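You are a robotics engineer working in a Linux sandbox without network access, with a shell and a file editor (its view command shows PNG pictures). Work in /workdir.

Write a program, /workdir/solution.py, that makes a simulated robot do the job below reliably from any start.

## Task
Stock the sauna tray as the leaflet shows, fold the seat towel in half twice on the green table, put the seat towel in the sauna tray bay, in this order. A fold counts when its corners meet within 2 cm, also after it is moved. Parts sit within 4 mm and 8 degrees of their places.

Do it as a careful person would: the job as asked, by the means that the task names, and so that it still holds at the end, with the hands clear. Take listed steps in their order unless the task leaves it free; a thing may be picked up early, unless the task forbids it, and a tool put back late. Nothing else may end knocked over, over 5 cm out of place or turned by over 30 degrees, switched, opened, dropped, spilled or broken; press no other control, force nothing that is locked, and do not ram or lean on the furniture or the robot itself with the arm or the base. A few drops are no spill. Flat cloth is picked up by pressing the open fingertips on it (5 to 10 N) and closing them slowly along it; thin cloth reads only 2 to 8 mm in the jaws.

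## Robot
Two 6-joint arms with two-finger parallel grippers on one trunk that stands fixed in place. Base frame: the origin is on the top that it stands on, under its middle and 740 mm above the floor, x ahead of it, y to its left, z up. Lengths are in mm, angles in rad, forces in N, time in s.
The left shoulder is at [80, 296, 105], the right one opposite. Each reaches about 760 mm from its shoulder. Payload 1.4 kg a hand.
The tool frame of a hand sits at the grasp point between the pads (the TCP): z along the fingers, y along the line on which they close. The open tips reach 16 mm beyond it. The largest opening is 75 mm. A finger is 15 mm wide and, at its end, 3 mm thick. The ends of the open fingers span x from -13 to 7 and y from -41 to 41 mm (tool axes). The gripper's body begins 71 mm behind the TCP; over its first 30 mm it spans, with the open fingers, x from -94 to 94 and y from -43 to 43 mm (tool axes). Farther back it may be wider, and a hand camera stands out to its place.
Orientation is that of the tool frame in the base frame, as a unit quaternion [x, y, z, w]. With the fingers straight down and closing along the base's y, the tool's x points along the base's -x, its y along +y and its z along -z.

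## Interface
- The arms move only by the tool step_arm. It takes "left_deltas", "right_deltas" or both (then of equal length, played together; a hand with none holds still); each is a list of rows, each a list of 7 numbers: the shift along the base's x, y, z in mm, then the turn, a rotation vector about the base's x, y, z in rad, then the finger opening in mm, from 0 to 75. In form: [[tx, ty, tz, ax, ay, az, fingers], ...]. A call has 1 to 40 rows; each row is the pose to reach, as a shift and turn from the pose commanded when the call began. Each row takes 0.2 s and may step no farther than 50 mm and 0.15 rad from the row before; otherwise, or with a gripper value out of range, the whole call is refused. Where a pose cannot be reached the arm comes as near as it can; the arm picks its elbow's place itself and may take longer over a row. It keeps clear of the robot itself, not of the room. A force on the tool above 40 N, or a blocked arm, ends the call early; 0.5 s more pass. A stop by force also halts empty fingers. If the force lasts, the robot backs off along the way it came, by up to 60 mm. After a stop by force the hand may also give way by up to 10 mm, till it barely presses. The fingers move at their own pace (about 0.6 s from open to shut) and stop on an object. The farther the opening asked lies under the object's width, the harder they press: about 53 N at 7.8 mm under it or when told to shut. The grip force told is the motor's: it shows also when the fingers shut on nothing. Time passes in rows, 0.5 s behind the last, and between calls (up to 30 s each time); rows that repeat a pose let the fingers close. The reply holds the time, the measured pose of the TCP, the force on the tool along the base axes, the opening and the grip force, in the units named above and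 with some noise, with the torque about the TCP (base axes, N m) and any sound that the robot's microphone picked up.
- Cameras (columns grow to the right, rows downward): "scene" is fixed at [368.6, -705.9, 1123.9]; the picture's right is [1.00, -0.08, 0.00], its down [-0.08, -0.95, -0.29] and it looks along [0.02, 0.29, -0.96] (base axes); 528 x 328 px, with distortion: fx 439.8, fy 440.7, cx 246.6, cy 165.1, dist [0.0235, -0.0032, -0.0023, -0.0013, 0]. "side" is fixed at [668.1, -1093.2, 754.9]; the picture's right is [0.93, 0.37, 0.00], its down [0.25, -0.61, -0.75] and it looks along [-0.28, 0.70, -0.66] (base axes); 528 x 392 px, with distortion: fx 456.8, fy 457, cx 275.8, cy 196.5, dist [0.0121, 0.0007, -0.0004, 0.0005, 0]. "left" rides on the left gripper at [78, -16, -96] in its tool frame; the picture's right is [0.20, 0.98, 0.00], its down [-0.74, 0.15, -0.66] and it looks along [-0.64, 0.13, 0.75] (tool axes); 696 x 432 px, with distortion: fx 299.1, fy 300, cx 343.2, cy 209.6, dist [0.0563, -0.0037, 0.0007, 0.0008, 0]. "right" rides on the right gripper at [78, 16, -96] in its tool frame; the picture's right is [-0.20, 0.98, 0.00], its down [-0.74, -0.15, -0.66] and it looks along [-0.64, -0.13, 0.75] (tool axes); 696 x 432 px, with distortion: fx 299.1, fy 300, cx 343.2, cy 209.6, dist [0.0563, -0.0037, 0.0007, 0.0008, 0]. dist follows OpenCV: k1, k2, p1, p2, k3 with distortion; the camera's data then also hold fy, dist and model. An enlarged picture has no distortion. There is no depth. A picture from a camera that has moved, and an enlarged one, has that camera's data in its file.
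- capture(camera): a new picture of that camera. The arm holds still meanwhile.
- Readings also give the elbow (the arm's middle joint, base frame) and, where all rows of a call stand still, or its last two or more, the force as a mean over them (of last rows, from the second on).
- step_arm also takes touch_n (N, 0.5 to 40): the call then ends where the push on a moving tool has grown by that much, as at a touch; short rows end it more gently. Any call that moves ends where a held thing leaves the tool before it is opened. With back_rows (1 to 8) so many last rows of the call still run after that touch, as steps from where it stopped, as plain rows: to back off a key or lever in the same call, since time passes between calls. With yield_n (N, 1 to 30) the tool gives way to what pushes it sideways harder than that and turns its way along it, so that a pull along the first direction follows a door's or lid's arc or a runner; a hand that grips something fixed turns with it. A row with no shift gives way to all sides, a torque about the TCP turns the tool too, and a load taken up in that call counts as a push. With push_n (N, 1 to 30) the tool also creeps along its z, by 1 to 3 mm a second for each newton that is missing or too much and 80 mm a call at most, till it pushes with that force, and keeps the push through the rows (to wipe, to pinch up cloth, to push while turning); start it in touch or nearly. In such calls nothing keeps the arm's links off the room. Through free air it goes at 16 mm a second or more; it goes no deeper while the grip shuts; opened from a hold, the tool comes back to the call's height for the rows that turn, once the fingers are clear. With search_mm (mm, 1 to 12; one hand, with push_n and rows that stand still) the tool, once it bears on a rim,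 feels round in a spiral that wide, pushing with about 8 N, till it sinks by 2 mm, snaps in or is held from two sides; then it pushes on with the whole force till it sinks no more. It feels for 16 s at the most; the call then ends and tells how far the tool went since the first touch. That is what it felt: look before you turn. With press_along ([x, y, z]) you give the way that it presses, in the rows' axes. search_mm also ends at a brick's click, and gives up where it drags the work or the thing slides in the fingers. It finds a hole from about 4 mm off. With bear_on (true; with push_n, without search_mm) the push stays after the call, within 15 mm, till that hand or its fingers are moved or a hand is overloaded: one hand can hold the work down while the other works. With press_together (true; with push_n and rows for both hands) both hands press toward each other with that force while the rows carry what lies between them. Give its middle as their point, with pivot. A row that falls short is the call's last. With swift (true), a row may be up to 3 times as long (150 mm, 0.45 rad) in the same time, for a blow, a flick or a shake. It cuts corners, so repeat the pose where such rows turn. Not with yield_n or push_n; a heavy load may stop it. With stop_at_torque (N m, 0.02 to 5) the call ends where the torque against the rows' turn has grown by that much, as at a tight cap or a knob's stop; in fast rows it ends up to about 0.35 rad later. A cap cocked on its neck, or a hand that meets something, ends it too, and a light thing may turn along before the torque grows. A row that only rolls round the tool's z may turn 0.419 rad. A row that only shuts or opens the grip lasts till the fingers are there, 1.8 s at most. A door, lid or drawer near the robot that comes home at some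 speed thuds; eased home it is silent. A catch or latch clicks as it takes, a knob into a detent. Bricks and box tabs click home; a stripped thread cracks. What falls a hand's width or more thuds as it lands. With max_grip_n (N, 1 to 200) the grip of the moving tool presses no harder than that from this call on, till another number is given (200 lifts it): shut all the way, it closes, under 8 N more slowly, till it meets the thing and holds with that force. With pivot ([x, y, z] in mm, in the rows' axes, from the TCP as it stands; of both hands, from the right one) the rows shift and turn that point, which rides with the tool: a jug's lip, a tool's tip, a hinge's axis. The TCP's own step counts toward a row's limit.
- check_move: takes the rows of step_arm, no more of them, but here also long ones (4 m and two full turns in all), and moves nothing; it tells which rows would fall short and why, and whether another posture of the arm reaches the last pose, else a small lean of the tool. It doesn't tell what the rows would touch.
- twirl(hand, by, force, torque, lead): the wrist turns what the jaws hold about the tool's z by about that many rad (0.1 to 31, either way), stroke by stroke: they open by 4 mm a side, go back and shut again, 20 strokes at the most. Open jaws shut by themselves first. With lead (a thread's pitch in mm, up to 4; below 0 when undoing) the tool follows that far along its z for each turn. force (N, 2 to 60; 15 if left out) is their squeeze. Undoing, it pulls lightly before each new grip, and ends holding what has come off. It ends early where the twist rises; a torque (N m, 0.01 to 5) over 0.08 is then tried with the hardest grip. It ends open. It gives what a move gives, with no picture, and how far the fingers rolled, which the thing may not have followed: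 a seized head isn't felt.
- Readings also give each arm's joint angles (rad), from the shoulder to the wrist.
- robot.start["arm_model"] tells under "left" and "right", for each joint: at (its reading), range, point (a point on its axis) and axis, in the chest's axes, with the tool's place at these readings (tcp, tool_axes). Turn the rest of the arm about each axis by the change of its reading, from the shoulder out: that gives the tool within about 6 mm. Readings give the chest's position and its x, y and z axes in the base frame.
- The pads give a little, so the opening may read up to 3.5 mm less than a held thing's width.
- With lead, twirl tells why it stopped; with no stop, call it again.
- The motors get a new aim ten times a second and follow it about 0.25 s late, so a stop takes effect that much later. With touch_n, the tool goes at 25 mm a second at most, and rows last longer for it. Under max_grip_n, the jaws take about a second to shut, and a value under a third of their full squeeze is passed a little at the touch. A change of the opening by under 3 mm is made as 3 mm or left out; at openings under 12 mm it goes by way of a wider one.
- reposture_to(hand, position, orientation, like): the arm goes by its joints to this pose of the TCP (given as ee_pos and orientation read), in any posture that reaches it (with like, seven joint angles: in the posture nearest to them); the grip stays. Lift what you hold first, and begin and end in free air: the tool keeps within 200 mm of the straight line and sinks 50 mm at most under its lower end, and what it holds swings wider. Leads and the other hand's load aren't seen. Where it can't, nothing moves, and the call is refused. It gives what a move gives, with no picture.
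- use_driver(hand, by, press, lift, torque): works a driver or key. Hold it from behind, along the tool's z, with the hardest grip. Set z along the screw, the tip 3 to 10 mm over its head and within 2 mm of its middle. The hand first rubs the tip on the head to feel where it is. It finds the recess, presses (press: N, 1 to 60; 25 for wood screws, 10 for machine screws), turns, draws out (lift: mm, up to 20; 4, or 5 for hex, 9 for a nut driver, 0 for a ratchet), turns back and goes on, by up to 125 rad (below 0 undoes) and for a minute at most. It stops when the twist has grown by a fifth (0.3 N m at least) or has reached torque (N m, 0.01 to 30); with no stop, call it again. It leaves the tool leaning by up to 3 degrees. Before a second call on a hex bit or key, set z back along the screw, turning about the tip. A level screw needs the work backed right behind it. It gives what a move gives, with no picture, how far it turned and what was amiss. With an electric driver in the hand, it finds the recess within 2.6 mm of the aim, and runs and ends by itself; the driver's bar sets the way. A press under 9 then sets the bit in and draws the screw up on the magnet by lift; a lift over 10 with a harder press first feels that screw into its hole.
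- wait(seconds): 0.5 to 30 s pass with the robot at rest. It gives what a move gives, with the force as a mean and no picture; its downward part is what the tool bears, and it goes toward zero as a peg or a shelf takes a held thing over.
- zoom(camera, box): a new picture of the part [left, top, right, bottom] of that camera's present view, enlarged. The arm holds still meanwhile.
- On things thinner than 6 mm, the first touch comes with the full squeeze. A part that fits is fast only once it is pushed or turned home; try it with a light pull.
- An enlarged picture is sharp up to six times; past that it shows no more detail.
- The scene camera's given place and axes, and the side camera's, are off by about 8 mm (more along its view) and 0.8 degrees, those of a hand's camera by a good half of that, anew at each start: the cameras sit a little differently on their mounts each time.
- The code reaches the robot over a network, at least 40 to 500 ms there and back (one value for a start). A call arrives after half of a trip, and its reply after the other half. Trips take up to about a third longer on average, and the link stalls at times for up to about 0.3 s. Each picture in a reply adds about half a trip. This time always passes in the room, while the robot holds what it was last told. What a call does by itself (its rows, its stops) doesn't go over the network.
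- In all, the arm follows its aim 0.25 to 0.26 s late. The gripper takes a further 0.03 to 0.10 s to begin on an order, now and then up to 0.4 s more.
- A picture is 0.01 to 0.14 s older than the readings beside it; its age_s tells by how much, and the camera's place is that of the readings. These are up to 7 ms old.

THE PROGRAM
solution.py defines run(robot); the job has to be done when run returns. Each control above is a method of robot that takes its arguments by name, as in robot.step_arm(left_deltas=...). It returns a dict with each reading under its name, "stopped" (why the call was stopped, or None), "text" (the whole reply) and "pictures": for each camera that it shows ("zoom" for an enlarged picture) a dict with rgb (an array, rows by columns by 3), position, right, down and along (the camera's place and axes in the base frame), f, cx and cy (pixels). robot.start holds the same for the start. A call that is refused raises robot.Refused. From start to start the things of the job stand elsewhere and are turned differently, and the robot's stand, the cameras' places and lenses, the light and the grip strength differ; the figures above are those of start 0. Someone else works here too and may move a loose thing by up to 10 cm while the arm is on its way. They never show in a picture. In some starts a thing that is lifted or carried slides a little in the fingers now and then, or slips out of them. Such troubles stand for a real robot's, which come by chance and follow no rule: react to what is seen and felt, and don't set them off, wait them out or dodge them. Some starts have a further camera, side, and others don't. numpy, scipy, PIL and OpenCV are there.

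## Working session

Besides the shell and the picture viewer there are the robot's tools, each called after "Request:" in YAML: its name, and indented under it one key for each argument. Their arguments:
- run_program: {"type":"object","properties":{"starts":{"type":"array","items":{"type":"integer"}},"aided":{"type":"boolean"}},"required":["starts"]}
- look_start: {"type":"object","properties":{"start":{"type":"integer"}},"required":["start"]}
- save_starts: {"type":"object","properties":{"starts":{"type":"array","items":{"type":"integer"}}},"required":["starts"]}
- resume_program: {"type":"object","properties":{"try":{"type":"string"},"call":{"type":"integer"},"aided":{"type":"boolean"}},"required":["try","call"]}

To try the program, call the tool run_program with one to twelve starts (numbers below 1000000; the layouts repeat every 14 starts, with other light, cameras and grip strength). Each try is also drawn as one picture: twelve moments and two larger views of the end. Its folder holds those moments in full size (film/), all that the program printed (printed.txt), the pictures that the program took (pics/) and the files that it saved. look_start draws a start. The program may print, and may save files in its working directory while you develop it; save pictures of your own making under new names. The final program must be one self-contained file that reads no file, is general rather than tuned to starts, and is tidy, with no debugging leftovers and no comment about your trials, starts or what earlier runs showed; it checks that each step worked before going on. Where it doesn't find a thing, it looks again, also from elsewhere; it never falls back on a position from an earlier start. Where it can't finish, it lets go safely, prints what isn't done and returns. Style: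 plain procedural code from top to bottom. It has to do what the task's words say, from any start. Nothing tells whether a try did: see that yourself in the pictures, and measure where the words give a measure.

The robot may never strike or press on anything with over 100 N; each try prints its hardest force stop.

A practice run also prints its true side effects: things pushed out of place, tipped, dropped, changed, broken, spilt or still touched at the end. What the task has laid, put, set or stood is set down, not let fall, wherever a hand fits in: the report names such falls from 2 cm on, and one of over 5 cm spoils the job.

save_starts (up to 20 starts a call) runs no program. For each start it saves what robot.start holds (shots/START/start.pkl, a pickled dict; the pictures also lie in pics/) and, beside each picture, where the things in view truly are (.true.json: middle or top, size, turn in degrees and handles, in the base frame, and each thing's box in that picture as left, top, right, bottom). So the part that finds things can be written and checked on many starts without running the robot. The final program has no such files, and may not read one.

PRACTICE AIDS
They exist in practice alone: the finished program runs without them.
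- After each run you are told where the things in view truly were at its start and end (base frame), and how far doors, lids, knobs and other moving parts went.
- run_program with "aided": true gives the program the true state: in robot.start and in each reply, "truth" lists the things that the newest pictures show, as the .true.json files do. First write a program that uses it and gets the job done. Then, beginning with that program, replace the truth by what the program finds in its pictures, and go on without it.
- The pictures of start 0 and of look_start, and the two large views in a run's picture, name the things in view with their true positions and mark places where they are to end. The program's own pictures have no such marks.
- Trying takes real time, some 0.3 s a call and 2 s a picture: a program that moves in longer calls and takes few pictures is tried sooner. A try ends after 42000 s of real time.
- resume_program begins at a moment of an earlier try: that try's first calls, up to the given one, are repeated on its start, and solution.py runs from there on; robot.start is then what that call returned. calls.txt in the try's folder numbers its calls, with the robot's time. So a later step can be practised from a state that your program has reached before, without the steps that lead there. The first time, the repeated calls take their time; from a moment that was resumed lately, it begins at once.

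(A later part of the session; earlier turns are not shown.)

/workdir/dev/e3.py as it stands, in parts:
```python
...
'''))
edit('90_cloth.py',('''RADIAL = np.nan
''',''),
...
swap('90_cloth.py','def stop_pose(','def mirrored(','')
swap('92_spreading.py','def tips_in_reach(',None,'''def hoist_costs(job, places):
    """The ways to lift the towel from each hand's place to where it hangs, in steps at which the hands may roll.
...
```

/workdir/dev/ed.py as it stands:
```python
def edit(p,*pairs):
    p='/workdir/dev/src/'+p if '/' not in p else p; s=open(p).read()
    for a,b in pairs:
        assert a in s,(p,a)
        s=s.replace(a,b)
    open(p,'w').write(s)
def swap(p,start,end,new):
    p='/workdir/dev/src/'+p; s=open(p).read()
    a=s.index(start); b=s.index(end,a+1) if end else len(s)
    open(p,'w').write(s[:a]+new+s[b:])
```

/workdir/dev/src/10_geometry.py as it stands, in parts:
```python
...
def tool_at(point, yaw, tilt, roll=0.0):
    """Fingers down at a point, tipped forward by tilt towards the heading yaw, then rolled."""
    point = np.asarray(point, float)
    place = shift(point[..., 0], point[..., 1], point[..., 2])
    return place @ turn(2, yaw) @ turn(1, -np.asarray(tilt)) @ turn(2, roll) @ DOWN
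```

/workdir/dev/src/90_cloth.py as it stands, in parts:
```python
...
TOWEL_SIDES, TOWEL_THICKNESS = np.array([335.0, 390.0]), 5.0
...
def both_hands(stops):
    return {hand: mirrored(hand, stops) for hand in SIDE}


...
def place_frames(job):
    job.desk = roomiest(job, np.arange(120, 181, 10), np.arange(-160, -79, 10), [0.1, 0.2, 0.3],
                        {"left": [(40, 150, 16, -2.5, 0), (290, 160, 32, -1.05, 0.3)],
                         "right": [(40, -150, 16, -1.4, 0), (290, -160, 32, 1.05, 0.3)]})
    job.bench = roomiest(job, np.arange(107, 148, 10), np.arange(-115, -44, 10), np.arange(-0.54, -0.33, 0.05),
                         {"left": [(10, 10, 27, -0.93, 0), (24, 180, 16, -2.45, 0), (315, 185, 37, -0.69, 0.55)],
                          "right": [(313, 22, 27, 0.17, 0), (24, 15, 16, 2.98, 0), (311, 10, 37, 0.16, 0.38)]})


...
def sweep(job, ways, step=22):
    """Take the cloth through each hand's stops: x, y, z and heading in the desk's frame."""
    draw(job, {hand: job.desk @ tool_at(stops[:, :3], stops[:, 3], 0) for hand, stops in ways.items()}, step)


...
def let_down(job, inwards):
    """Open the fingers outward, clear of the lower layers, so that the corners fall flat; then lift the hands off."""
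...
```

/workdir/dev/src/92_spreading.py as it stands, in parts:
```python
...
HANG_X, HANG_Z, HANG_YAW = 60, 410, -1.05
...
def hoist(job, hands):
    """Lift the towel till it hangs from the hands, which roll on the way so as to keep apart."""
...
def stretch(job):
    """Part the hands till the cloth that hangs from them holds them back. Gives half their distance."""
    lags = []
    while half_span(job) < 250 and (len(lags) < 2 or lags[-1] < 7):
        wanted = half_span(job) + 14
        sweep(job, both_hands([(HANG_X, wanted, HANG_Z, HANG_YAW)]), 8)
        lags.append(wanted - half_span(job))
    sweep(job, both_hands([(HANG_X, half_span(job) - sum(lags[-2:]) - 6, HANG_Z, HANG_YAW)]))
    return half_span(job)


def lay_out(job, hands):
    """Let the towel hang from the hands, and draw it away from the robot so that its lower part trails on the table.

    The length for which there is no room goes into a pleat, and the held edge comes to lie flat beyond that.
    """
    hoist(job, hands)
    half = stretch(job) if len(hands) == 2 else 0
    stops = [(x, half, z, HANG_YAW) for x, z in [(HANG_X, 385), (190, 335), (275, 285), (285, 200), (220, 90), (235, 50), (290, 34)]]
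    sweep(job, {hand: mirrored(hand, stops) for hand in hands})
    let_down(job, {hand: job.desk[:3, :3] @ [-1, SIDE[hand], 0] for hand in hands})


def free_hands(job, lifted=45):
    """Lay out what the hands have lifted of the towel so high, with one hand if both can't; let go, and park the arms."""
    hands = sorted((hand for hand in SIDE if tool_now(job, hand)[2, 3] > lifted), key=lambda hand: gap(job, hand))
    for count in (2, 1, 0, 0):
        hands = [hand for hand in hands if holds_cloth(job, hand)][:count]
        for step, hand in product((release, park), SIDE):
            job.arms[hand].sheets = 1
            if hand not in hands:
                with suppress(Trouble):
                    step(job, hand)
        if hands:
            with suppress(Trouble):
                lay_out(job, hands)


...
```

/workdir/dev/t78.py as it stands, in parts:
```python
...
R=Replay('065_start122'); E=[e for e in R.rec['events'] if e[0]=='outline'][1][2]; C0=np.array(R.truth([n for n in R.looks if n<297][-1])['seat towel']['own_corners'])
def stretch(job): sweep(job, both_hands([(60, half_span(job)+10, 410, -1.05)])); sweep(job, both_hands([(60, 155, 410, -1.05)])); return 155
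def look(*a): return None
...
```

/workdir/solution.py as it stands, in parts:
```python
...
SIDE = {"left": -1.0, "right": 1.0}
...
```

```bash
cd /workdir/dev && python t78.py 0 8 | tail -22; python t78.py 80 0 1 2 3 4 5 6 7 8 9 10 11 12 13
```

```text
10 l [302.  22. 122.] lean 3 room 49 pair 297
3 l [302.  22.  62.] lean 3 room 74 pair 294
4 l [303.  23.  31.] lean 3 room 73 pair 296
8 l [303.  23.  24.] lean 3 room 73 pair 296
4 l [303.  23.  24.] lean 3 room 73 pair 295
9 l [298.   8.  24.] lean 9 room 73 pair 290
3 l [297.   2.  25.] lean 9 room 73 pair 286
25 r [ 225. -229.  122.] lean 3 room 72 pair 148
3 r [ 225. -229.   62.] lean 3 room 63 pair 142
4 r [ 224. -230.   31.] lean 3 room 57 pair 141
8 r [ 224. -230.   24.] lean 3 room 57 pair 141
4 r [ 224. -230.   24.] lean 3 room 56 pair 141
9 r [ 230. -215.   24.] lean 9 room 56 pair 136
3 r [ 232. -209.   25.] lean 9 room 65 pair 136
40 l [187. -20. 410.] lean 54 room 35 | r [ 231. -236.  410.] lean 62 room 33 pair 33
2 l [185. -10. 410.] lean 54 room 44 | r [ 233. -246.  410.] lean 62 room 38 pair 150
5 l [178.  24. 410.] lean 54 room 35 | r [ 240. -280.  410.] lean 63 room 36 pair 166
32 l [403.  70.  34.] lean 0 room 36 | r [ 465. -234.   34.] lean 0 room 1 pair 99
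4 l [418.  83.  37.] lean 0 room 61 | r [ 484. -241.   37.] lean 0 room -8 pair 110
6 l [418.  83. 107.] lean 5 room 40 | r [ 484. -241.  107.] lean 3 room -2 pair 127
8 ok l [304.  28.] #3/3 yaw -15 sc 5.3 r [ 223. -234.] #2/8 yaw -22 sc 6.0 1.2s pair 33 room -8
0 ok l [284. -74.] #3/3 yaw -55 sc 5.3 r [   4. -130.] #1/45 yaw -130 sc 1.8 1.3s pair 34 room 10
1 ok l [406. -48.] #3/3 yaw -24 sc 3.7 r [ 285. -294.] #2/8 yaw -31 sc 6.0 1.3s pair 45 room 16
2 ok l [325.  83.] #3/3 yaw -8 sc 5.3 r [ 275. -186.] #2/8 yaw -15 sc 6.0 1.2s pair 34 room 16
3 ok l [458. -60.] #3/3 yaw -41 sc 2.1 r [ 271. -260.] #2/8 yaw -47 sc 6.0 1.2s pair 51 room 16
4 ok l [292. 105.] #3/3 yaw -14 sc 5.3 r [ 215. -158.] #2/8 yaw -21 sc 6.0 1.1s pair 35 room 32
5 ok l [284.  47.] #3/3 yaw -24 sc 5.3 r [ 164. -199.] #2/8 yaw -30 sc 6.0 1.2s pair 30 room 14
6 ok l [371. -42.] #3/3 yaw -23 sc 4.5 r [ 252. -289.] #2/8 yaw -30 sc 6.0 1.3s pair 34 room 26
7 ok l [333.  -5.] #3/3 yaw -32 sc 5.3 r [ 178. -231.] #2/8 yaw -39 sc 6.0 1.2s pair 35 room 8
8 ok l [228.   2.] #3/3 yaw -15 sc 5.3 r [ 192. -243.] #2/53 yaw -14 sc 1.8 1.3s pair 31 room -8
9 ok l [453.  33.] #3/3 yaw -23 sc 3.7 r [ 336. -214.] #2/8 yaw -30 sc 6.0 1.3s pair 40 room -4
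10 ok l [373. -98.] #3/3 yaw -43 sc 2.9 r [ 179. -292.] #2/8 yaw -49 sc 2.2 1.4s pair 46 room 14
11 ok l [291. -22.] #3/3 yaw -24 sc 5.3 r [ 171. -268.] #2/8 yaw -30 sc 4.2 1.4s pair 38 room 7
12 ok l [297.  42.] #3/3 yaw -25 sc 5.3 r [ 173. -202.] #2/8 yaw -31 sc 6.0 1.2s pair 35 room 14
13 ok l [ 350. -103.] #3/3 yaw -23 sc 3.7 r [ 232. -351.] #2/8 yaw -30 sc 6.0 1.2s pair 53 room 16
```

```bash
cd /workdir && cat > dev/e4.py <<'E'
from ed import *
edit('90_cloth.py',('tool_at(stops[:, :3], stops[:, 3], 0)','tool_at(stops[:, :3], *stops[:, 3:].T)'),
("x, y, z and heading in the desk's","x, y, z, heading and tilt in the desk's"),
('''{"left": [(40, 150, 16, -2.5, 0), (290, 160, 32, -1.05, 0.3)],
                         "right": [(40, -150, 16, -1.4, 0), (290, -160, 32, 1.05, 0.3)]})''',
'''{"left": [(70, 150, 16, -2.5, 0), (310, 170, 40, -1.05, 0.3)],
                         "right": [(70, -150, 16, -1.4, 0), (310, -170, 40, 1.05, 0.3)]})'''))
edit('92_spreading.py',('HANG_Z, HANG_YAW)]','HANG_Z, HANG_YAW, 0)]'))
swap('92_spreading.py','def lay_out(','def free_hands(','''def lay_out(job, hands):
    """Let the towel hang from the hands, and draw it away from the robot so that its lower part trails on the table.

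    The length for which there is no room goes into a pleat, and the held edge comes to lie flat beyond that.
    If it is longer than a short edge, it is laid aside, so that the towel's right edge can be taken next.
    """
    hoist(job, hands)
    half = min(stretch(job), 175) if len(hands) == 2 else 0
    stops = [(HANG_X, 385, 0), (190, 335, 0), (275, 285, 0), (285, 200, 0.1), (220, 90, 0.2), (235, 50, 0.3), (290, 34, 0.3)]
    ways = both_hands([(x, half, z, HANG_YAW, tilt) for x, z, tilt in stops])
    if 2 * half > TOWEL_SIDES[0]:
        ways["left"][3:, :2] = [(240, 200), (170, 220), (140, 225), (130, 230)]
        ways["right"][3:, :2] = [(275, -90), (255, 20), (250, 45), (250, 60)]
    sweep(job, {hand: ways[hand] for hand in hands})
    let_down(job, {hand: job.desk[:3, :3] @ [-1, SIDE[hand], 0] for hand in hands})


''')
edit('/workdir/dev/t78.py',('-1.05)]','-1.05,0)]'),('return 155','return float(__import__("os").environ.get("HALF",155))'))
E
cd dev && python e4.py && python t78.py 0 0 2 8 9 10; HALF=178 python t78.py 0 0 2 8 9 10;  HALF=178 python t78.py 0 8 | tail -5; cd ..; grep -n -E "brush" runs/065_start117/log.txt | head -40 | cut -c1-140
```

```text
8 r [ 224. -230.   24.] lean 3 room 57 pair 141
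4 r [ 224. -230.   24.] lean 3 room 56 pair 141
9 r [ 230. -215.   24.] lean 9 room 56 pair 136
3 r [ 232. -209.   25.] lean 9 room 65 pair 136
37 l [167.   0. 410.] lean 54 room 33 | r [ 211. -216.  410.] lean 63 room 33 pair 36
106:47 t8   locate 47 scene nail brush col 0.38 share 0.09 moved -0.0 0.1 -1.6 | 0.0 -0.1 0.0 err 435.6 -37.5 -30.9
107:47 t8   locate 47 scene nail brush col 0.39 share 0.14 moved 0.2 0.0 0.2 | 0.0 -4.5 0.0 err 434.8 -41.1 -31.0
108:47 t8   locate 47 scene nail brush col 0.32 share 0.15 moved -6.8 0.1 -1.8 | 0.0 9.1 -0.0 err 432.3 -34.0 -30.9
109:47 t8   locate 47 scene nail brush col 0.33 share 0.16 moved -5.6 -0.0 -0.6 | -0.0 8.4 -0.0 err 437.0 -41.4 -31.0
110:48 t8   locate 48 scene nail brush col 0.37 share 0.19 moved 0.3 0.1 -2.4 | 0.0 -1.0 0.0 err 428.2 -16.9 -30.9
111:48 t8   locate 48 scene nail brush col 0.40 share 0.19 moved 2.3 -0.0 -0.9 | 0.0 -0.9 -0.0 err 428.7 -16.7 -31.0
112:48 t8   locate 48 scene nail brush col 0.33 share 0.18 moved 3.8 0.1 1.8 | -0.0 -3.6 0.0 err 419.4 -20.5 -30.9
113:48 t8   locate 48 scene nail brush col 0.30 share 0.10 moved 0.0 0.1 1.3 | -0.0 -0.3 0.0 err 431.3 -50.2 -30.9
114:49 t8   locate 49 scene nail brush col 0.40 share 0.22 moved -2.4 -0.0 0.5 | 0.0 1.0 -0.0 err 425.1 -16.6 -31.0
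115:49 t8   locate 49 scene nail brush col 0.41 share 0.21 moved 0.9 -0.0 -0.3 | -0.0 0.9 0.0 err 425.3 -16.6 -31.0
116:49 t8   locate 49 scene nail brush col 0.35 share 0.25 moved 7.5 0.1 -1.9 | 0.0 -10.7 0.0 err 424.0 -12.3 -30.9
117:49 t8   locate 49 scene nail brush col 0.38 share 0.21 moved -1.4 0.1 0.8 | -0.0 0.2 0.0 err 423.3 -14.8 -30.9
118:50 t8   locate 50 scene nail brush col 0.35 share 0.23 moved 0.7 -0.5 -0.0 | 0.0 -0.0 -2.5 err -33.3 237.5 -0.5
119:50 t8   locate 50 scene nail brush col 0.33 share 0.28 moved 0.5 -0.5 0.0 | -0.0 0.0 2.6 err -34.5 254.5 -0.5
120:50 t8   locate 50 scene nail brush col 0.33 share 0.35 moved 0.2 0.5 -0.0 | 0.0 -0.0 1.2 err -34.5 245.9 -0.5
121:50 t8   locate 50 scene nail brush col 0.35 share 0.25 moved -0.8 -0.6 -0.0 | -0.0 -0.0 2.7 err -33.9 241.0 -0.5
122:51 t8   locate 51 scene nail brush col 0.39 share 0.24 moved -0.0 -0.3 0.0 | -0.0 0.0 1.9 err -53.7 90.0 -0.5
123:51 t8   locate 51 scene nail brush col 0.41 share 0.23 moved 3.9 1.1 0.0 | -0.0 0.0 -3.6 err -52.9 88.8 -0.5
124:51 t8   locate 51 scene nail brush col 0.36 share 0.22 moved 1.5 3.1 0.0 | -0.0 0.0 2.3 err -52.0 84.8 -0.5
125:51 t8   locate 51 scene nail brush col 0.36 share 0.24 moved -0.0 0.9 0.3 | 0.4 0.0 0.0 err -65.4 102.4 -26.0
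126:52 t8   locate 52 scene nail brush col 0.41 share 0.05 moved 1.1 0.0 -0.1 | -0.0 -1.3 -0.0 err 122.2 -126.0 -26.0
127:52 t8   locate 52 scene nail brush col 0.41 share 0.06 moved -1.9 0.0 -0.1 | 0.0 1.9 0.0 err 122.2 -126.5 -26.0
128:52 t8   locate 52 scene nail brush col 0.42 share 0.03 moved -2.5 0.0 -0.0 | 0.0 3.1 0.0 err 118.0 -126.3 -26.0
129:52 t8   locate 52 scene nail brush col 0.41 share 0.03 moved -2.5 0.0 -0.2 | -0.0 3.5 0.0 err 118.3 -126.1 -26.0
130:53 t8   locate 53 scene nail brush col 0.34 share 0.16 moved 5.1 -0.0 0.8 | 0.0 -3.7 -0.0 err 346.6 95.6 -31.0
131:53 t8   locate 53 scene nail brush col 0.36 share 0.21 moved -1.8 -0.0 -0.4 | 0.0 1.8 -0.0 err 337.7 109.4 -31.0
132:53 t8   locate 53 scene nail brush col 0.36 share 0.21 moved -1.0 -0.0 0.5 | -0.0 1.9 0.0 err 337.7 109.4 -31.0
133:53 t8   locate 53 scene nail brush col 0.38 share 0.17 moved -2.4 -0.0 0.8 | -0.0 5.6 0.0 err 349.9 88.1 -31.0
204:109 t88   locate 109 scene nail brush col 0.37 share 0.22 moved -2.5 0.1 -2.9 | 0.0 0.2 0.0 err 432.2 -31.0 -30.9
205:109 t88   locate 109 scene nail brush col 0.36 share 0.20 moved 2.3 0.1 2.8 | -0.0 0.2 -0.0 err 432.1 -30.9 -30.9
206:109 t88   locate 109 scene nail brush col 0.38 share 0.20 moved 8.5 -0.1 1.2 | 0.0 -13.4 0.0 err 429.3 -28.8 -31.1
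207:109 t88   locate 109 scene nail brush col 0.36 share 0.20 moved 6.7 -0.0 0.4 | -0.0 -6.5 -0.0 err 429.1 -28.3 -31.0
208:110 t88   locate 110 scene nail brush col 0.20 share 0.13 moved 3.0 1.4 -0.0 | 0.0 -0.0 -2.8 err 400.7 -43.1 -0.5
209:110 t88   locate 110 scene nail brush col 0.23 share 0.12 moved -0.7 0.1 1.3 | 0.0 2.4 0.0 err 407.4 -50.9 -30.9
210:110 t88   locate 110 scene nail brush col 0.22 share 0.19 moved 4.7 3.4 0.0 | 0.0 -0.0 -0.6 err 405.4 -36.2 -0.5
211:110 t88   locate 110 scene nail brush col 0.23 share 0.13 moved -4.3 -0.1 2.8 | -0.0 4.2 -0.0 err 404.9 -44.7 -31.1
212:111 t88   locate 111 scene nail brush col 0.38 share 0.23 moved -1.2 0.6 -0.0 | 0.0 0.0 -2.3 err -169.3 164.9 -0.5
213:111 t88   locate 111 scene nail brush col 0.37 share 0.30 moved 1.3 -0.7 -0.0 | -0.0 0.0 -1.1 err -171.0 164.9 -0.5
214:111 t88   locate 111 scene nail brush col 0.36 share 0.26 moved 0.7 1.0 -0.0 | -0.0 0.1 -1.0 err -159.0 165.2 -0.5
215:111 t88   locate 111 scene nail brush col 0.29 share 0.19 moved 1.6 -3.8 -0.1 | 0.0 -0.0 -2.3 err -171.5 146.8 -0.6Traceback (most recent call last):
  File "/workdir/dev/t78.py", line 16, in <module>
    lay_out(job,[p.hand for p in plans]); print(s,'ok',out,'pair %.0f room %.0f'%(job.pair,job.room))
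    ~~~~~~~^^^^^^^^^^^^^^^^^^^^^^^^^^^^^
  File "/workdir/dev/src/92_spreading.py", line 140, in lay_out
    half = min(stretch(job), 175) if len(hands) == 2 else 0
               ~~~~~~~^^^^^
  File "/workdir/dev/t78.py", line 3, in stretch
    def stretch(job): sweep(job, both_hands([(60, half_span(job)+10, 410, -1.05,0)])); sweep(job, both_hands([(60, 155, 410, -1.05,0)])); return float(__import__("os").environ.get("HALF",155))
                                 ~~~~~~~~~~^^^^^^^^^^^^^^^^^^^^^^^^^^^^^^^^^^^^^^^^^
  File "/workdir/dev/src/90_cloth.py", line 84, in both_hands
    return {hand: mirrored(hand, stops) for hand in SIDE}
                  ~~~~~~~~^^^^^^^^^^^^^
  File "/workdir/dev/src/90_cloth.py", line 80, in mirrored
    return np.array(stops, float) * [1, -SIDE[hand], 1, -SIDE[hand]]
           ~~~~~~~~~~~~~~~~~~~~~~~^~~~~~~~~~~~~~~~~~~~~~~~~~~~~~~~~~
ValueError: operands could not be broadcast together with shapes (1,5) (4,) 
Traceback (most recent call last):
  File "/workdir/dev/t78.py", line 16, in <module>
    lay_out(job,[p.hand for p in plans]); print(s,'ok',out,'pair %.0f room %.0f'%(job.pair,job.room))
    ~~~~~~~^^^^^^^^^^^^^^^^^^^^^^^^^^^^^
  File "/workdir/dev/src/92_spreading.py", line 140, in lay_out
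    half = min(stretch(job), 175) if len(hands) == 2 else 0
               ~~~~~~~^^^^^
  File "/workdir/dev/t78.py", line 3, in stretch
    def stretch(job): sweep(job, both_hands([(60, half_span(job)+10, 410, -1.05,0)])); sweep(job, both_hands([(60, 155, 410, -1.05,0)])); return float(__import__("os").environ.get("HALF",155))
                                 ~~~~~~~~~~^^^^^^^^^^^^^^^^^^^^^^^^^^^^^^^^^^^^^^^^^
  File "/workdir/dev/src/90_cloth.py", line 84, in both_hands
    return {hand: mirrored(hand, stops) for hand in SIDE}
                  ~~~~~~~~^^^^^^^^^^^^^
  File "/workdir/dev/src/90_cloth.py", line 80, in mirrored
    return np.array(stops, float) * [1, -SIDE[hand], 1, -SIDE[hand]]
           ~~~~~~~~~~~~~~~~~~~~~~~^~~~~~~~~~~~~~~~~~~~~~~~~~~~~~~~~~
ValueError: operands could not be broadcast together with shapes (1,5) (4,) 
Traceback (most recent call last):
  File "/workdir/dev/t78.py", line 16, in <module>
    lay_out(job,[p.hand for p in plans]); print(s,'ok',out,'pair %.0f room %.0f'%(job.pair,job.room))
    ~~~~~~~^^^^^^^^^^^^^^^^^^^^^^^^^^^^^
  File "/workdir/dev/src/92_spreading.py", line 140, in lay_out
    half = min(stretch(job), 175) if len(hands) == 2 else 0
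               ~~~~~~~^^^^^
  File "/workdir/dev/t78.py", line 3, in stretch
    def stretch(job): sweep(job, both_hands([(60, half_span(job)+10, 410, -1.05,0)])); sweep(job, both_hands([(60, 155, 410, -1.05,0)])); return float(__import__("os").environ.get("HALF",155))
                                 ~~~~~~~~~~^^^^^^^^^^^^^^^^^^^^^^^^^^^^^^^^^^^^^^^^^
  File "/workdir/dev/src/90_cloth.py", line 84, in both_hands
    return {hand: mirrored(hand, stops) for hand in SIDE}
                  ~~~~~~~~^^^^^^^^^^^^^
  File "/workdir/dev/src/90_cloth.py", line 80, in mirrored
    return np.array(stops, float) * [1, -SIDE[hand], 1, -SIDE[hand]]
           ~~~~~~~~~~~~~~~~~~~~~~~^~~~~~~~~~~~~~~~~~~~~~~~~~~~~~~~~~
ValueError: operands could not be broadcast together with shapes (1,5) (4,) 
```

```bash
cd /workdir; wc -l dev/src/*.py; cat dev/src/90_cloth.py
```

```text
   127 dev/src/10_geometry.py
    28 dev/src/15_body.py
   137 dev/src/20_things.py
   214 dev/src/30_vision.py
   155 dev/src/40_arms.py
   168 dev/src/50_planning.py
   380 dev/src/60_survey.py
   171 dev/src/70_grasps.py
   352 dev/src/80_stocking.py
   297 dev/src/90_cloth.py
   182 dev/src/92_spreading.py
   134 dev/src/95_folding.py
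    52 dev/src/99_run.py
  2397 total


# ---------------------------------------------------------------- seeing the towel

TOWEL_SIDES, TOWEL_THICKNESS = np.array([335.0, 390.0]), 5.0


def towel_outline(job, views, layers=1):
    """The outline that all the views allow the towel, anticlockwise: rows 2 mm apart of x, y, z and if it is a true edge."""
    origin, size, maps = np.array([-150, -750]), (950, 1150), []
    for view in views:
        mask, blind = towel_mask(job, view)
        masks = 255 * np.dstack([mask | blind, blind, cv2.dilate(blind, np.ones((9, 9)), borderValue=1)])
        for height in (0.3, layers + 0.3):
            plane = view.lens @ (inv(view.pose) @ shift(*origin, height * TOWEL_THICKNESS))[:3, [0, 1, 3]]
            maps.append(cv2.warpPerspective(masks, plane, size, flags=cv2.WARP_INVERSE_MAP | cv2.INTER_LINEAR, borderValue=(255,) * 3) > 127)
    possible, blind, doubtful = np.moveaxis(np.all(maps, 0), 2, 0)
    outlines = cv2.findContours(np.uint8(patches(possible & ~blind, 3) > 0), cv2.RETR_EXTERNAL, cv2.CHAIN_APPROX_NONE)[0]
    cells = max(outlines, key=cv2.contourArea, default=np.zeros((0, 1, 2)))[::-1, 0]
    if len(cells) < 80:
        raise Trouble("the towel is not to be seen")
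    rows = np.c_[cv2.blur(np.float32(cells), (1, 3)) + origin, np.full(len(cells), layers * TOWEL_THICKNESS), ~doubtful[cells[:, 1], cells[:, 0]]]
    along = np.r_[0, np.cumsum(norm(np.diff(rows[:, :2], axis=0), axis=1))]
    return np.stack([np.interp(np.arange(0, along[-1], 2), along, column) for column in rows.T], 1)


def corner_at(edge, index):
    """The corner near a point of the outline: its place, its two edges' directions, and how far each runs straight."""
    lines, runs = [], []
    for way in (-1, 1):
        rows = edge[(index + way * np.arange(6, 110)) % len(edge)]
        dx, dy, x, y = cv2.fitLine(np.float32(rows[:20, :2]), cv2.DIST_HUBER, 0, 0.01, 0.01)[:, 0]
        start, direction = np.array([x, y, rows[0, 2]]), np.array([dx, dy, 0]) * np.sign((rows[19] - rows[0])[:2] @ [dx, dy])
        off = norm(np.cross(rows[:, :3] - start, direction), axis=1)
        lines.append((start, direction))
        runs.append(12 + 2 * np.cumprod((off < 3 + 0.2 * np.arange(len(rows))) & (rows[:, 3] > 0.5)).sum())
    (a, along_a), (b, along_b) = lines
    point = a + along_a * np.linalg.lstsq(np.c_[along_a, -along_b], b - a, rcond=None)[0][0]
    inward = unit(np.cross([0, 0, 1], edge[(index + 14) % len(edge), :3] - edge[index - 14, :3]))
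    square = abs(along_a @ along_b) < 0.35 and norm(point - edge[index, :3]) < 12 and min(runs) > 35
    return SimpleNamespace(point=point if square else edge[index, :3], index=index, square=square, runs=np.array(runs),
                           layers=round(point[2] / TOWEL_THICKNESS), edges=np.array([along_a, along_b]),
                           inward=unit(along_a + along_b) if square else inward,
                           merit=square - 2 * abs(along_a @ along_b) + min(*runs, 80) / 80)


def farthest(edge, direction):
    """The corner that sticks out most in a direction."""
    return corner_at(edge, np.where(edge[:, 3] > 0.5, edge[:, :3] @ direction, -np.inf).argmax())


def tips_of(edge):
    """The corners of the outline, the most like a corner of the towel's own first."""
    back, ahead = unit(edge[:, :3] - np.roll(edge, 12, 0)[:, :3]), unit(np.roll(edge, -12, 0)[:, :3] - edge[:, :3])
    bend = np.arctan2(np.cross(back, ahead)[:, 2], (back * ahead).sum(1)) * (edge[:, 3] > 0.5)
    peaks = np.flatnonzero((bend > 0.7) & (bend == np.max([np.roll(bend, k) for k in range(-15, 16)], 0)))
    return sorted((corner_at(edge, index) for index in peaks), key=lambda tip: -tip.merit)


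# ---------------------------------------------------------------- handling cloth

TIP_LENGTH = 16.0
PRESS = {"push_n": 7, "press_along": [0, 0, -1]}
YAW_PLAY = np.array([0, 0.15, -0.15, 0.3, -0.3])
# The least opening that the shut fingers read with so many sheets of the towel between them.
LEAST_GAP = {1: 1.0, 2: 3.0, 4: 8.3}


def within_reach(job, hand, poses, leans=np.arange(0, 1.8, 0.02)):
    """Joint readings for the poses, each tipped outward as far as it takes to reach it."""
    places = poses[..., None, :3, 3]
    outward = shift(*np.moveaxis(places, -1, 0)) @ turn(2, heading(places - arm_foot(hand)))
    q = joints_for(job, hand, outward @ turn(1, -leans) @ inv(outward) @ poses[..., None, :, :])
    first = np.minimum(joint_room(q, 4), 0.08).argmax(-1)
    return np.take_along_axis(q, first[..., None, None], -2)[..., 0, :]


def mirrored(hand, stops):
    """Stops that are given for the left hand, for either hand."""
    return np.array(stops, float) * [1, -SIDE[hand], 1, -SIDE[hand]]


def both_hands(stops):
    return {hand: mirrored(hand, stops) for hand in SIDE}


def overlook(job, hand, points):
    """Take a hand's camera to where it sees as many of the points as it can, from as steeply above as it can."""
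    near = np.clip(0.7 * norm(np.ptp(points, axis=0)), 220, 380)
    postures = viewpoints(job, hand, points.mean(0), near, near + 240, points)
    score = outlook(true_links(job, hand, postures)[3] @ mount(job, hand), points) - 0.03 * abs(postures - joints_now(job, hand)).sum(1)
    travel(job, hand, postures[(score + job.rng.uniform(0, 0.05, len(score))).argmax()], 14)


def roomiest(job, xs, ys, yaws, stops):
    """Of these frames on the table, one near the middle in which the hands have room at their stops: x, y, z, heading, tilt."""
    places, room = grid(xs, ys, yaws), 15
    frames = shift(places[:, 0], places[:, 1], 0) @ turn(2, places[:, 2])
    for hand in SIDE:
        for *point, yaw, tilt in stops[hand]:
            q = joints_for(job, hand, frames @ tool_at(point, yaw, tilt))
            room = np.minimum(room, own_clearance(job, hand, q, 30, solids_but(job))[0])
    return frames[(room - abs(places - places.mean(0)) @ [0.1, 0.1, 30]).argmax()]


def press_down(job, hand, pose, opening):
    """Bring the open fingers down to about this pose, till they press on what lies there."""
    follow(job, {hand: straight(job, hand, shift(0, 0, 32) @ pose, shift(0, 0, 14) @ pose)}, 10, {hand: opening})
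    settle(job, hand, shift(0, 0, 14) @ pose, 1.5, 2)
    for rows in (8, 4, 4, 4):
        height = tool_now(job, hand)[2, 3]
        set_fingers(job, hand, [opening] * rows, **PRESS)
        if height - tool_now(job, hand)[2, 3] < 1.5:
            break


def feel_table(job, hand, places):
    """Touch the table at one of the places that the hand's camera shows to be bare, and correct the arm's height by that."""
    overlook(job, hand, places)
    view = look(job, hand)
    note_room(job, view)
    bare = sample(cv2.blur(np.float32(likeness(view, "table") > 0.6) * (1 - view.hidden), (41, 41)), project(view, places)[:, None])[:, 0]
    poses = tool_at(places + [0, 0, TIP_LENGTH], heading(places - arm_foot(hand)), 0)
    above = joints_for(job, hand, shift(0, 0, 45) @ poses)
    best = (300 * bare + np.minimum(clearance(job, hand, above, 14, solids_but(job)), 40) - 0.1 * norm(places - places.mean(0), axis=1)).argmax()
    travel(job, hand, above[best])
    press_down(job, hand, poses[best], 14)
    job.arms[hand].errors[8] -= np.clip(tool_now(job, hand)[2, 3] - TIP_LENGTH, -9, 9)
    follow(job, {hand: straight(job, hand, shift(0, 0, 70) @ poses[best])})


def prepare_desk(job):
    """Look round the table in front of the robot, learn the left arm's errors, and choose where to work.

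    The towel is spread on the desk, and folded on the bench; the x of both frames points away from the robot.
    """
    overlook(job, "right", places_round((300, 120), 150, 150))
    note_room(job, look(job, "right"))
    calibrate_left(job, np.array([330, -150, 0]))
    job.wall_foot = job.wall_foot[::4]
    feel_table(job, "left", places_round((200, 70), 120, 20))
    job.towel = None
    place_frames(job)


def place_frames(job):
    job.desk = roomiest(job, np.arange(120, 181, 10), np.arange(-160, -79, 10), [0.1, 0.2, 0.3],
                        {"left": [(70, 150, 16, -2.5, 0), (310, 170, 40, -1.05, 0.3)],
                         "right": [(70, -150, 16, -1.4, 0), (310, -170, 40, 1.05, 0.3)]})
    job.bench = roomiest(job, np.arange(107, 148, 10), np.arange(-115, -44, 10), np.arange(-0.54, -0.33, 0.05),
                         {"left": [(10, 10, 27, -0.93, 0), (24, 180, 16, -2.45, 0), (315, 185, 37, -0.69, 0.55)],
                          "right": [(313, 22, 27, 0.17, 0), (24, 15, 16, 2.98, 0), (311, 10, 37, 0.16, 0.38)]})


def holds_cloth(job, hand, sheets=1):
    return LEAST_GAP[sheets] < gap(job, hand) < 35 and job.arms[hand].opening == 0


def glide(job, goals, step=22):
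    """Move along straight lines through each hand's poses, if there is room."""
    paths, bodies = {}, {hand: np.vstack(body_now(job, hand))[None] for hand in SIDE}
    for hand, poses in goals.items():
        corners = [tool_now(job, hand), *poses]
        paths[hand] = within_reach(job, hand, np.vstack([blend(a, b, 8) for a, b in zip(corners, corners[1:])]))
        room, bodies[hand] = own_clearance(job, hand, paths[hand], gap(job, hand), solids_but(job))
        room = np.minimum(room, (bodies[hand][..., 2] - bodies[hand][..., 3]).min(-1))
        if room.min() < min(room[0], 0) - 3:
            raise Trouble(f"no room for the {hand} arm to move the towel")
    between = apart(bodies["left"], bodies["right"])
    if between.min() < min(ARM_GAP, between[0]) - 2:
        raise Trouble("the arms would meet")
    follow(job, paths, step)


def draw(job, goals, step=22):
    """Glide with the cloth in the fingers."""
    glide(job, goals, step)
    if not all(holds_cloth(job, hand, job.arms[hand].sheets) for hand in goals):
        raise Trouble("the towel slipped out of the fingers")


def sweep(job, ways, step=22):
    """Take the cloth through each hand's stops: x, y, z, heading and tilt in the desk's frame."""
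    draw(job, {hand: job.desk @ tool_at(stops[:, :3], *stops[:, 3:].T) for hand, stops in ways.items()}, step)


def plan_pinches(job, hand, tip, yaws, depth, further=0):
    """Ways to pinch the cloth so deep inside a tip of its outline, the best first; the first headings are liked best.

    The inner fingertip pins the cloth. The outer one runs along the table and scoops the edge up against it,
    for which the hand leans more as the fingers close. The pin may lie further along the closing line.
    """
    pressed = 2.7 * tip.layers
    openings = np.r_[np.linspace(min(depth + further + 20, 75), 13 + tip.layers, 7 + 2 * tip.layers), 2.5 * tip.layers][:, None]
    sway = np.minimum(pressed / openings, 0.16 * tip.layers)
    rank, tilt = grid(np.arange(len(yaws)), np.arange(0, 0.81, 0.1)).T
    pins = tool_at((tip.point + depth * tip.inward) * [1, 1, 0], np.take(yaws, rank.astype(int)), tilt)
    side = np.sign(pins[:, :3, 1] @ tip.inward)
    poses = shift(0, 0, pressed + 7 * np.sin(tilt)) @ pins @ shift(0, side * further, 0) @ turn(0, -side * sway)
    poses = poses @ shift(0, -side * openings / 2, -TIP_LENGTH)
    q = joints_for(job, hand, shift(0, 0, [[8], [45], [8]]) @ poses[[0, 0, -1]])
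    room = np.min([clearance(job, hand, postures, opening, solids_but(job))
                   for postures, opening in zip(q, [openings[0, 0], 75, openings[-1, 0]])], 0)
    score = np.where(room > 0, np.minimum(room, 6) - 8 * tilt - 0.7 * rank, -np.inf)
    if not np.isfinite(score.max()):
        raise Trouble(f"the {hand} hand has no room to pinch the towel")
    order = best_few(score, len(score))
    return [SimpleNamespace(hand=hand, tip=tip, yaw=yaws[int(rank[i])], poses=poses[:, i], openings=openings[:, 0], score=score[i])
            for i in order[np.sort(np.unique(rank[order], return_index=True)[1])]]


def across(direction):
    """Headings at which the fingers close about along a direction, the truest first."""
    return heading(direction) + grid([0, -0.35, 0.35, -0.7, 0.7], [-np.pi / 2, np.pi / 2]).sum(1)


def pinch(job, plan):
    """Press the open fingertips on the cloth and close them along it.

    The plan gains the grip: the pose in which the shut fingers stand on the cloth as it lay.
    """
    hand, start = plan.hand, plan.poses[0]
    press_down(job, hand, start, plan.openings[0])
    plan.grip = shift(*(tool_now(job, hand) - start)[:2, 3], 0) @ plan.poses[-1]
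    play(job, {hand: reachable(job, hand, plan.poses[:-1] @ inv(start) @ tool_now(job, hand))}, {hand: plan.openings[:-1]}, **PRESS)
    play(job, {hand: reachable(job, hand, plan.poses[[-1] * 3] @ inv(plan.poses[-2]) @ tool_now(job, hand))}, {hand: 0}, max_grip_n=200)
    if job.reading[hand + "_grasp_force"] < 32:
        for force in (40, 200):
            set_fingers(job, hand, [0], max_grip_n=force)


def let_down(job, inwards):
    """Open the fingers outward, clear of the lower layers, so that the corners fall flat; then lift the hands off."""
    openings, poses = np.linspace(14, 44, 4), {}
    for hand, inward in inwards.items():
        tool = tool_now(job, hand)
        way = -np.sign(inward @ tool[:3, 1]) * tool[:3, 1]
        poses[hand] = shift(*np.outer(way * [1, 1, -1] + [0, 0, 0.15], (openings - 4) / 2)) @ tool
    play(job, {hand: within_reach(job, hand, path) for hand, path in poses.items()}, dict.fromkeys(inwards, openings))
    glide(job, {hand: [shift(0, 0, 20) @ path[-1] @ shift(0, 0, -50)] for hand, path in poses.items()}, 14)


def release(job, hand):
    """Lower any cloth in the fingers to the table, open them and lift them off."""
    tool = tool_now(job, hand)
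    if holds_cloth(job, hand) and tool[2, 3] > 45:
        with suppress(Trouble):
            glide(job, {hand: [tool_at([*tool[:2, 3], 32 + ground(job, tool[:3, 3])], heading(tool[:3, 1]) - np.pi / 2, 0)]}, 14)
    if job.arms[hand].opening < 20:
        set_fingers(job, hand, [20, 30, 40])
    if tool_now(job, hand)[2, 3] < 80:
        follow(job, {hand: within_reach(job, hand, shift(0, 0, np.arange(0, 76, 15)) @ tool_now(job, hand))}, 15)


def towel_outlines(job, layers=1):
    """Outlines of the towel by the scene camera, then with one hand's camera added after the other, then by these alone."""
    for hand in SIDE:
        park(job, hand)
    views = [view_towel(job)]
    for hand in ("right", "left"):
        edge = towel_outline(job, views, layers)
        yield edge
        overlook(job, hand, edge[::20, :3] + 20 * unit(edge[::20, :3] - edge[:, :3].mean(0)))
        views.append(look(job, hand))
        note_room(job, views[-1])
        park(job, hand)
    yield towel_outline(job, views, layers)
    yield towel_outline(job, views[1:], layers)


def closer_look(job, hand, tip, yaw):
    """Take a hand, from above, to where it could pinch a tip of the towel. Gives the tip as its camera sees it from there."""
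    if not holds_cloth(job, OTHER[hand]):
        park(job, OTHER[hand])
    way = within_reach(job, hand, shift(0, 0, [45, 60, 75, 90, 105]) @ plan_pinches(job, hand, tip, yaw + YAW_PLAY, 33)[0].poses[0])
    way = way[:1 + np.cumprod(clearance(job, hand, way[1:], 75, solids_but(job)) > 2).sum()]
    travel(job, hand, way[-1], 75)
    follow(job, {hand: np.vstack([joints_now(job, hand), way[::-1]])})
    edge = towel_outline(job, [look(job, hand)], tip.layers)
    away = norm(edge[:, :3] - tip.point, axis=1)
    closer = corner_at(edge, np.where((edge[:, 3] > 0.5) & (away < 55), edge[:, :3] @ tip.inward + 0.25 * away, np.inf).argmin())
    if away[closer.index] > 45:
        raise Trouble("the towel is no longer where it was")
    return closer if closer.square or not tip.square or edge[away < 25, 3].all() else tip


def take_tip(job, hand, tip, yaw, sheets=1):
    """Pinch the towel by a tip of its outline, till so many sheets are felt in the fingers. Gives the plan that worked."""
    for depth in np.array([26, 33, 40]) + 5 * tip.layers:
        tip = closer_look(job, hand, tip, yaw)
        plan = plan_pinches(job, hand, tip, yaw + YAW_PLAY, depth, 21 * (sheets > 1))[0]
        pinch(job, plan)
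        if holds_cloth(job, hand, sheets):
            job.arms[hand].sheets = sheets
            return plan
        release(job, hand)
    raise Trouble("the fingers missed the towel")
```

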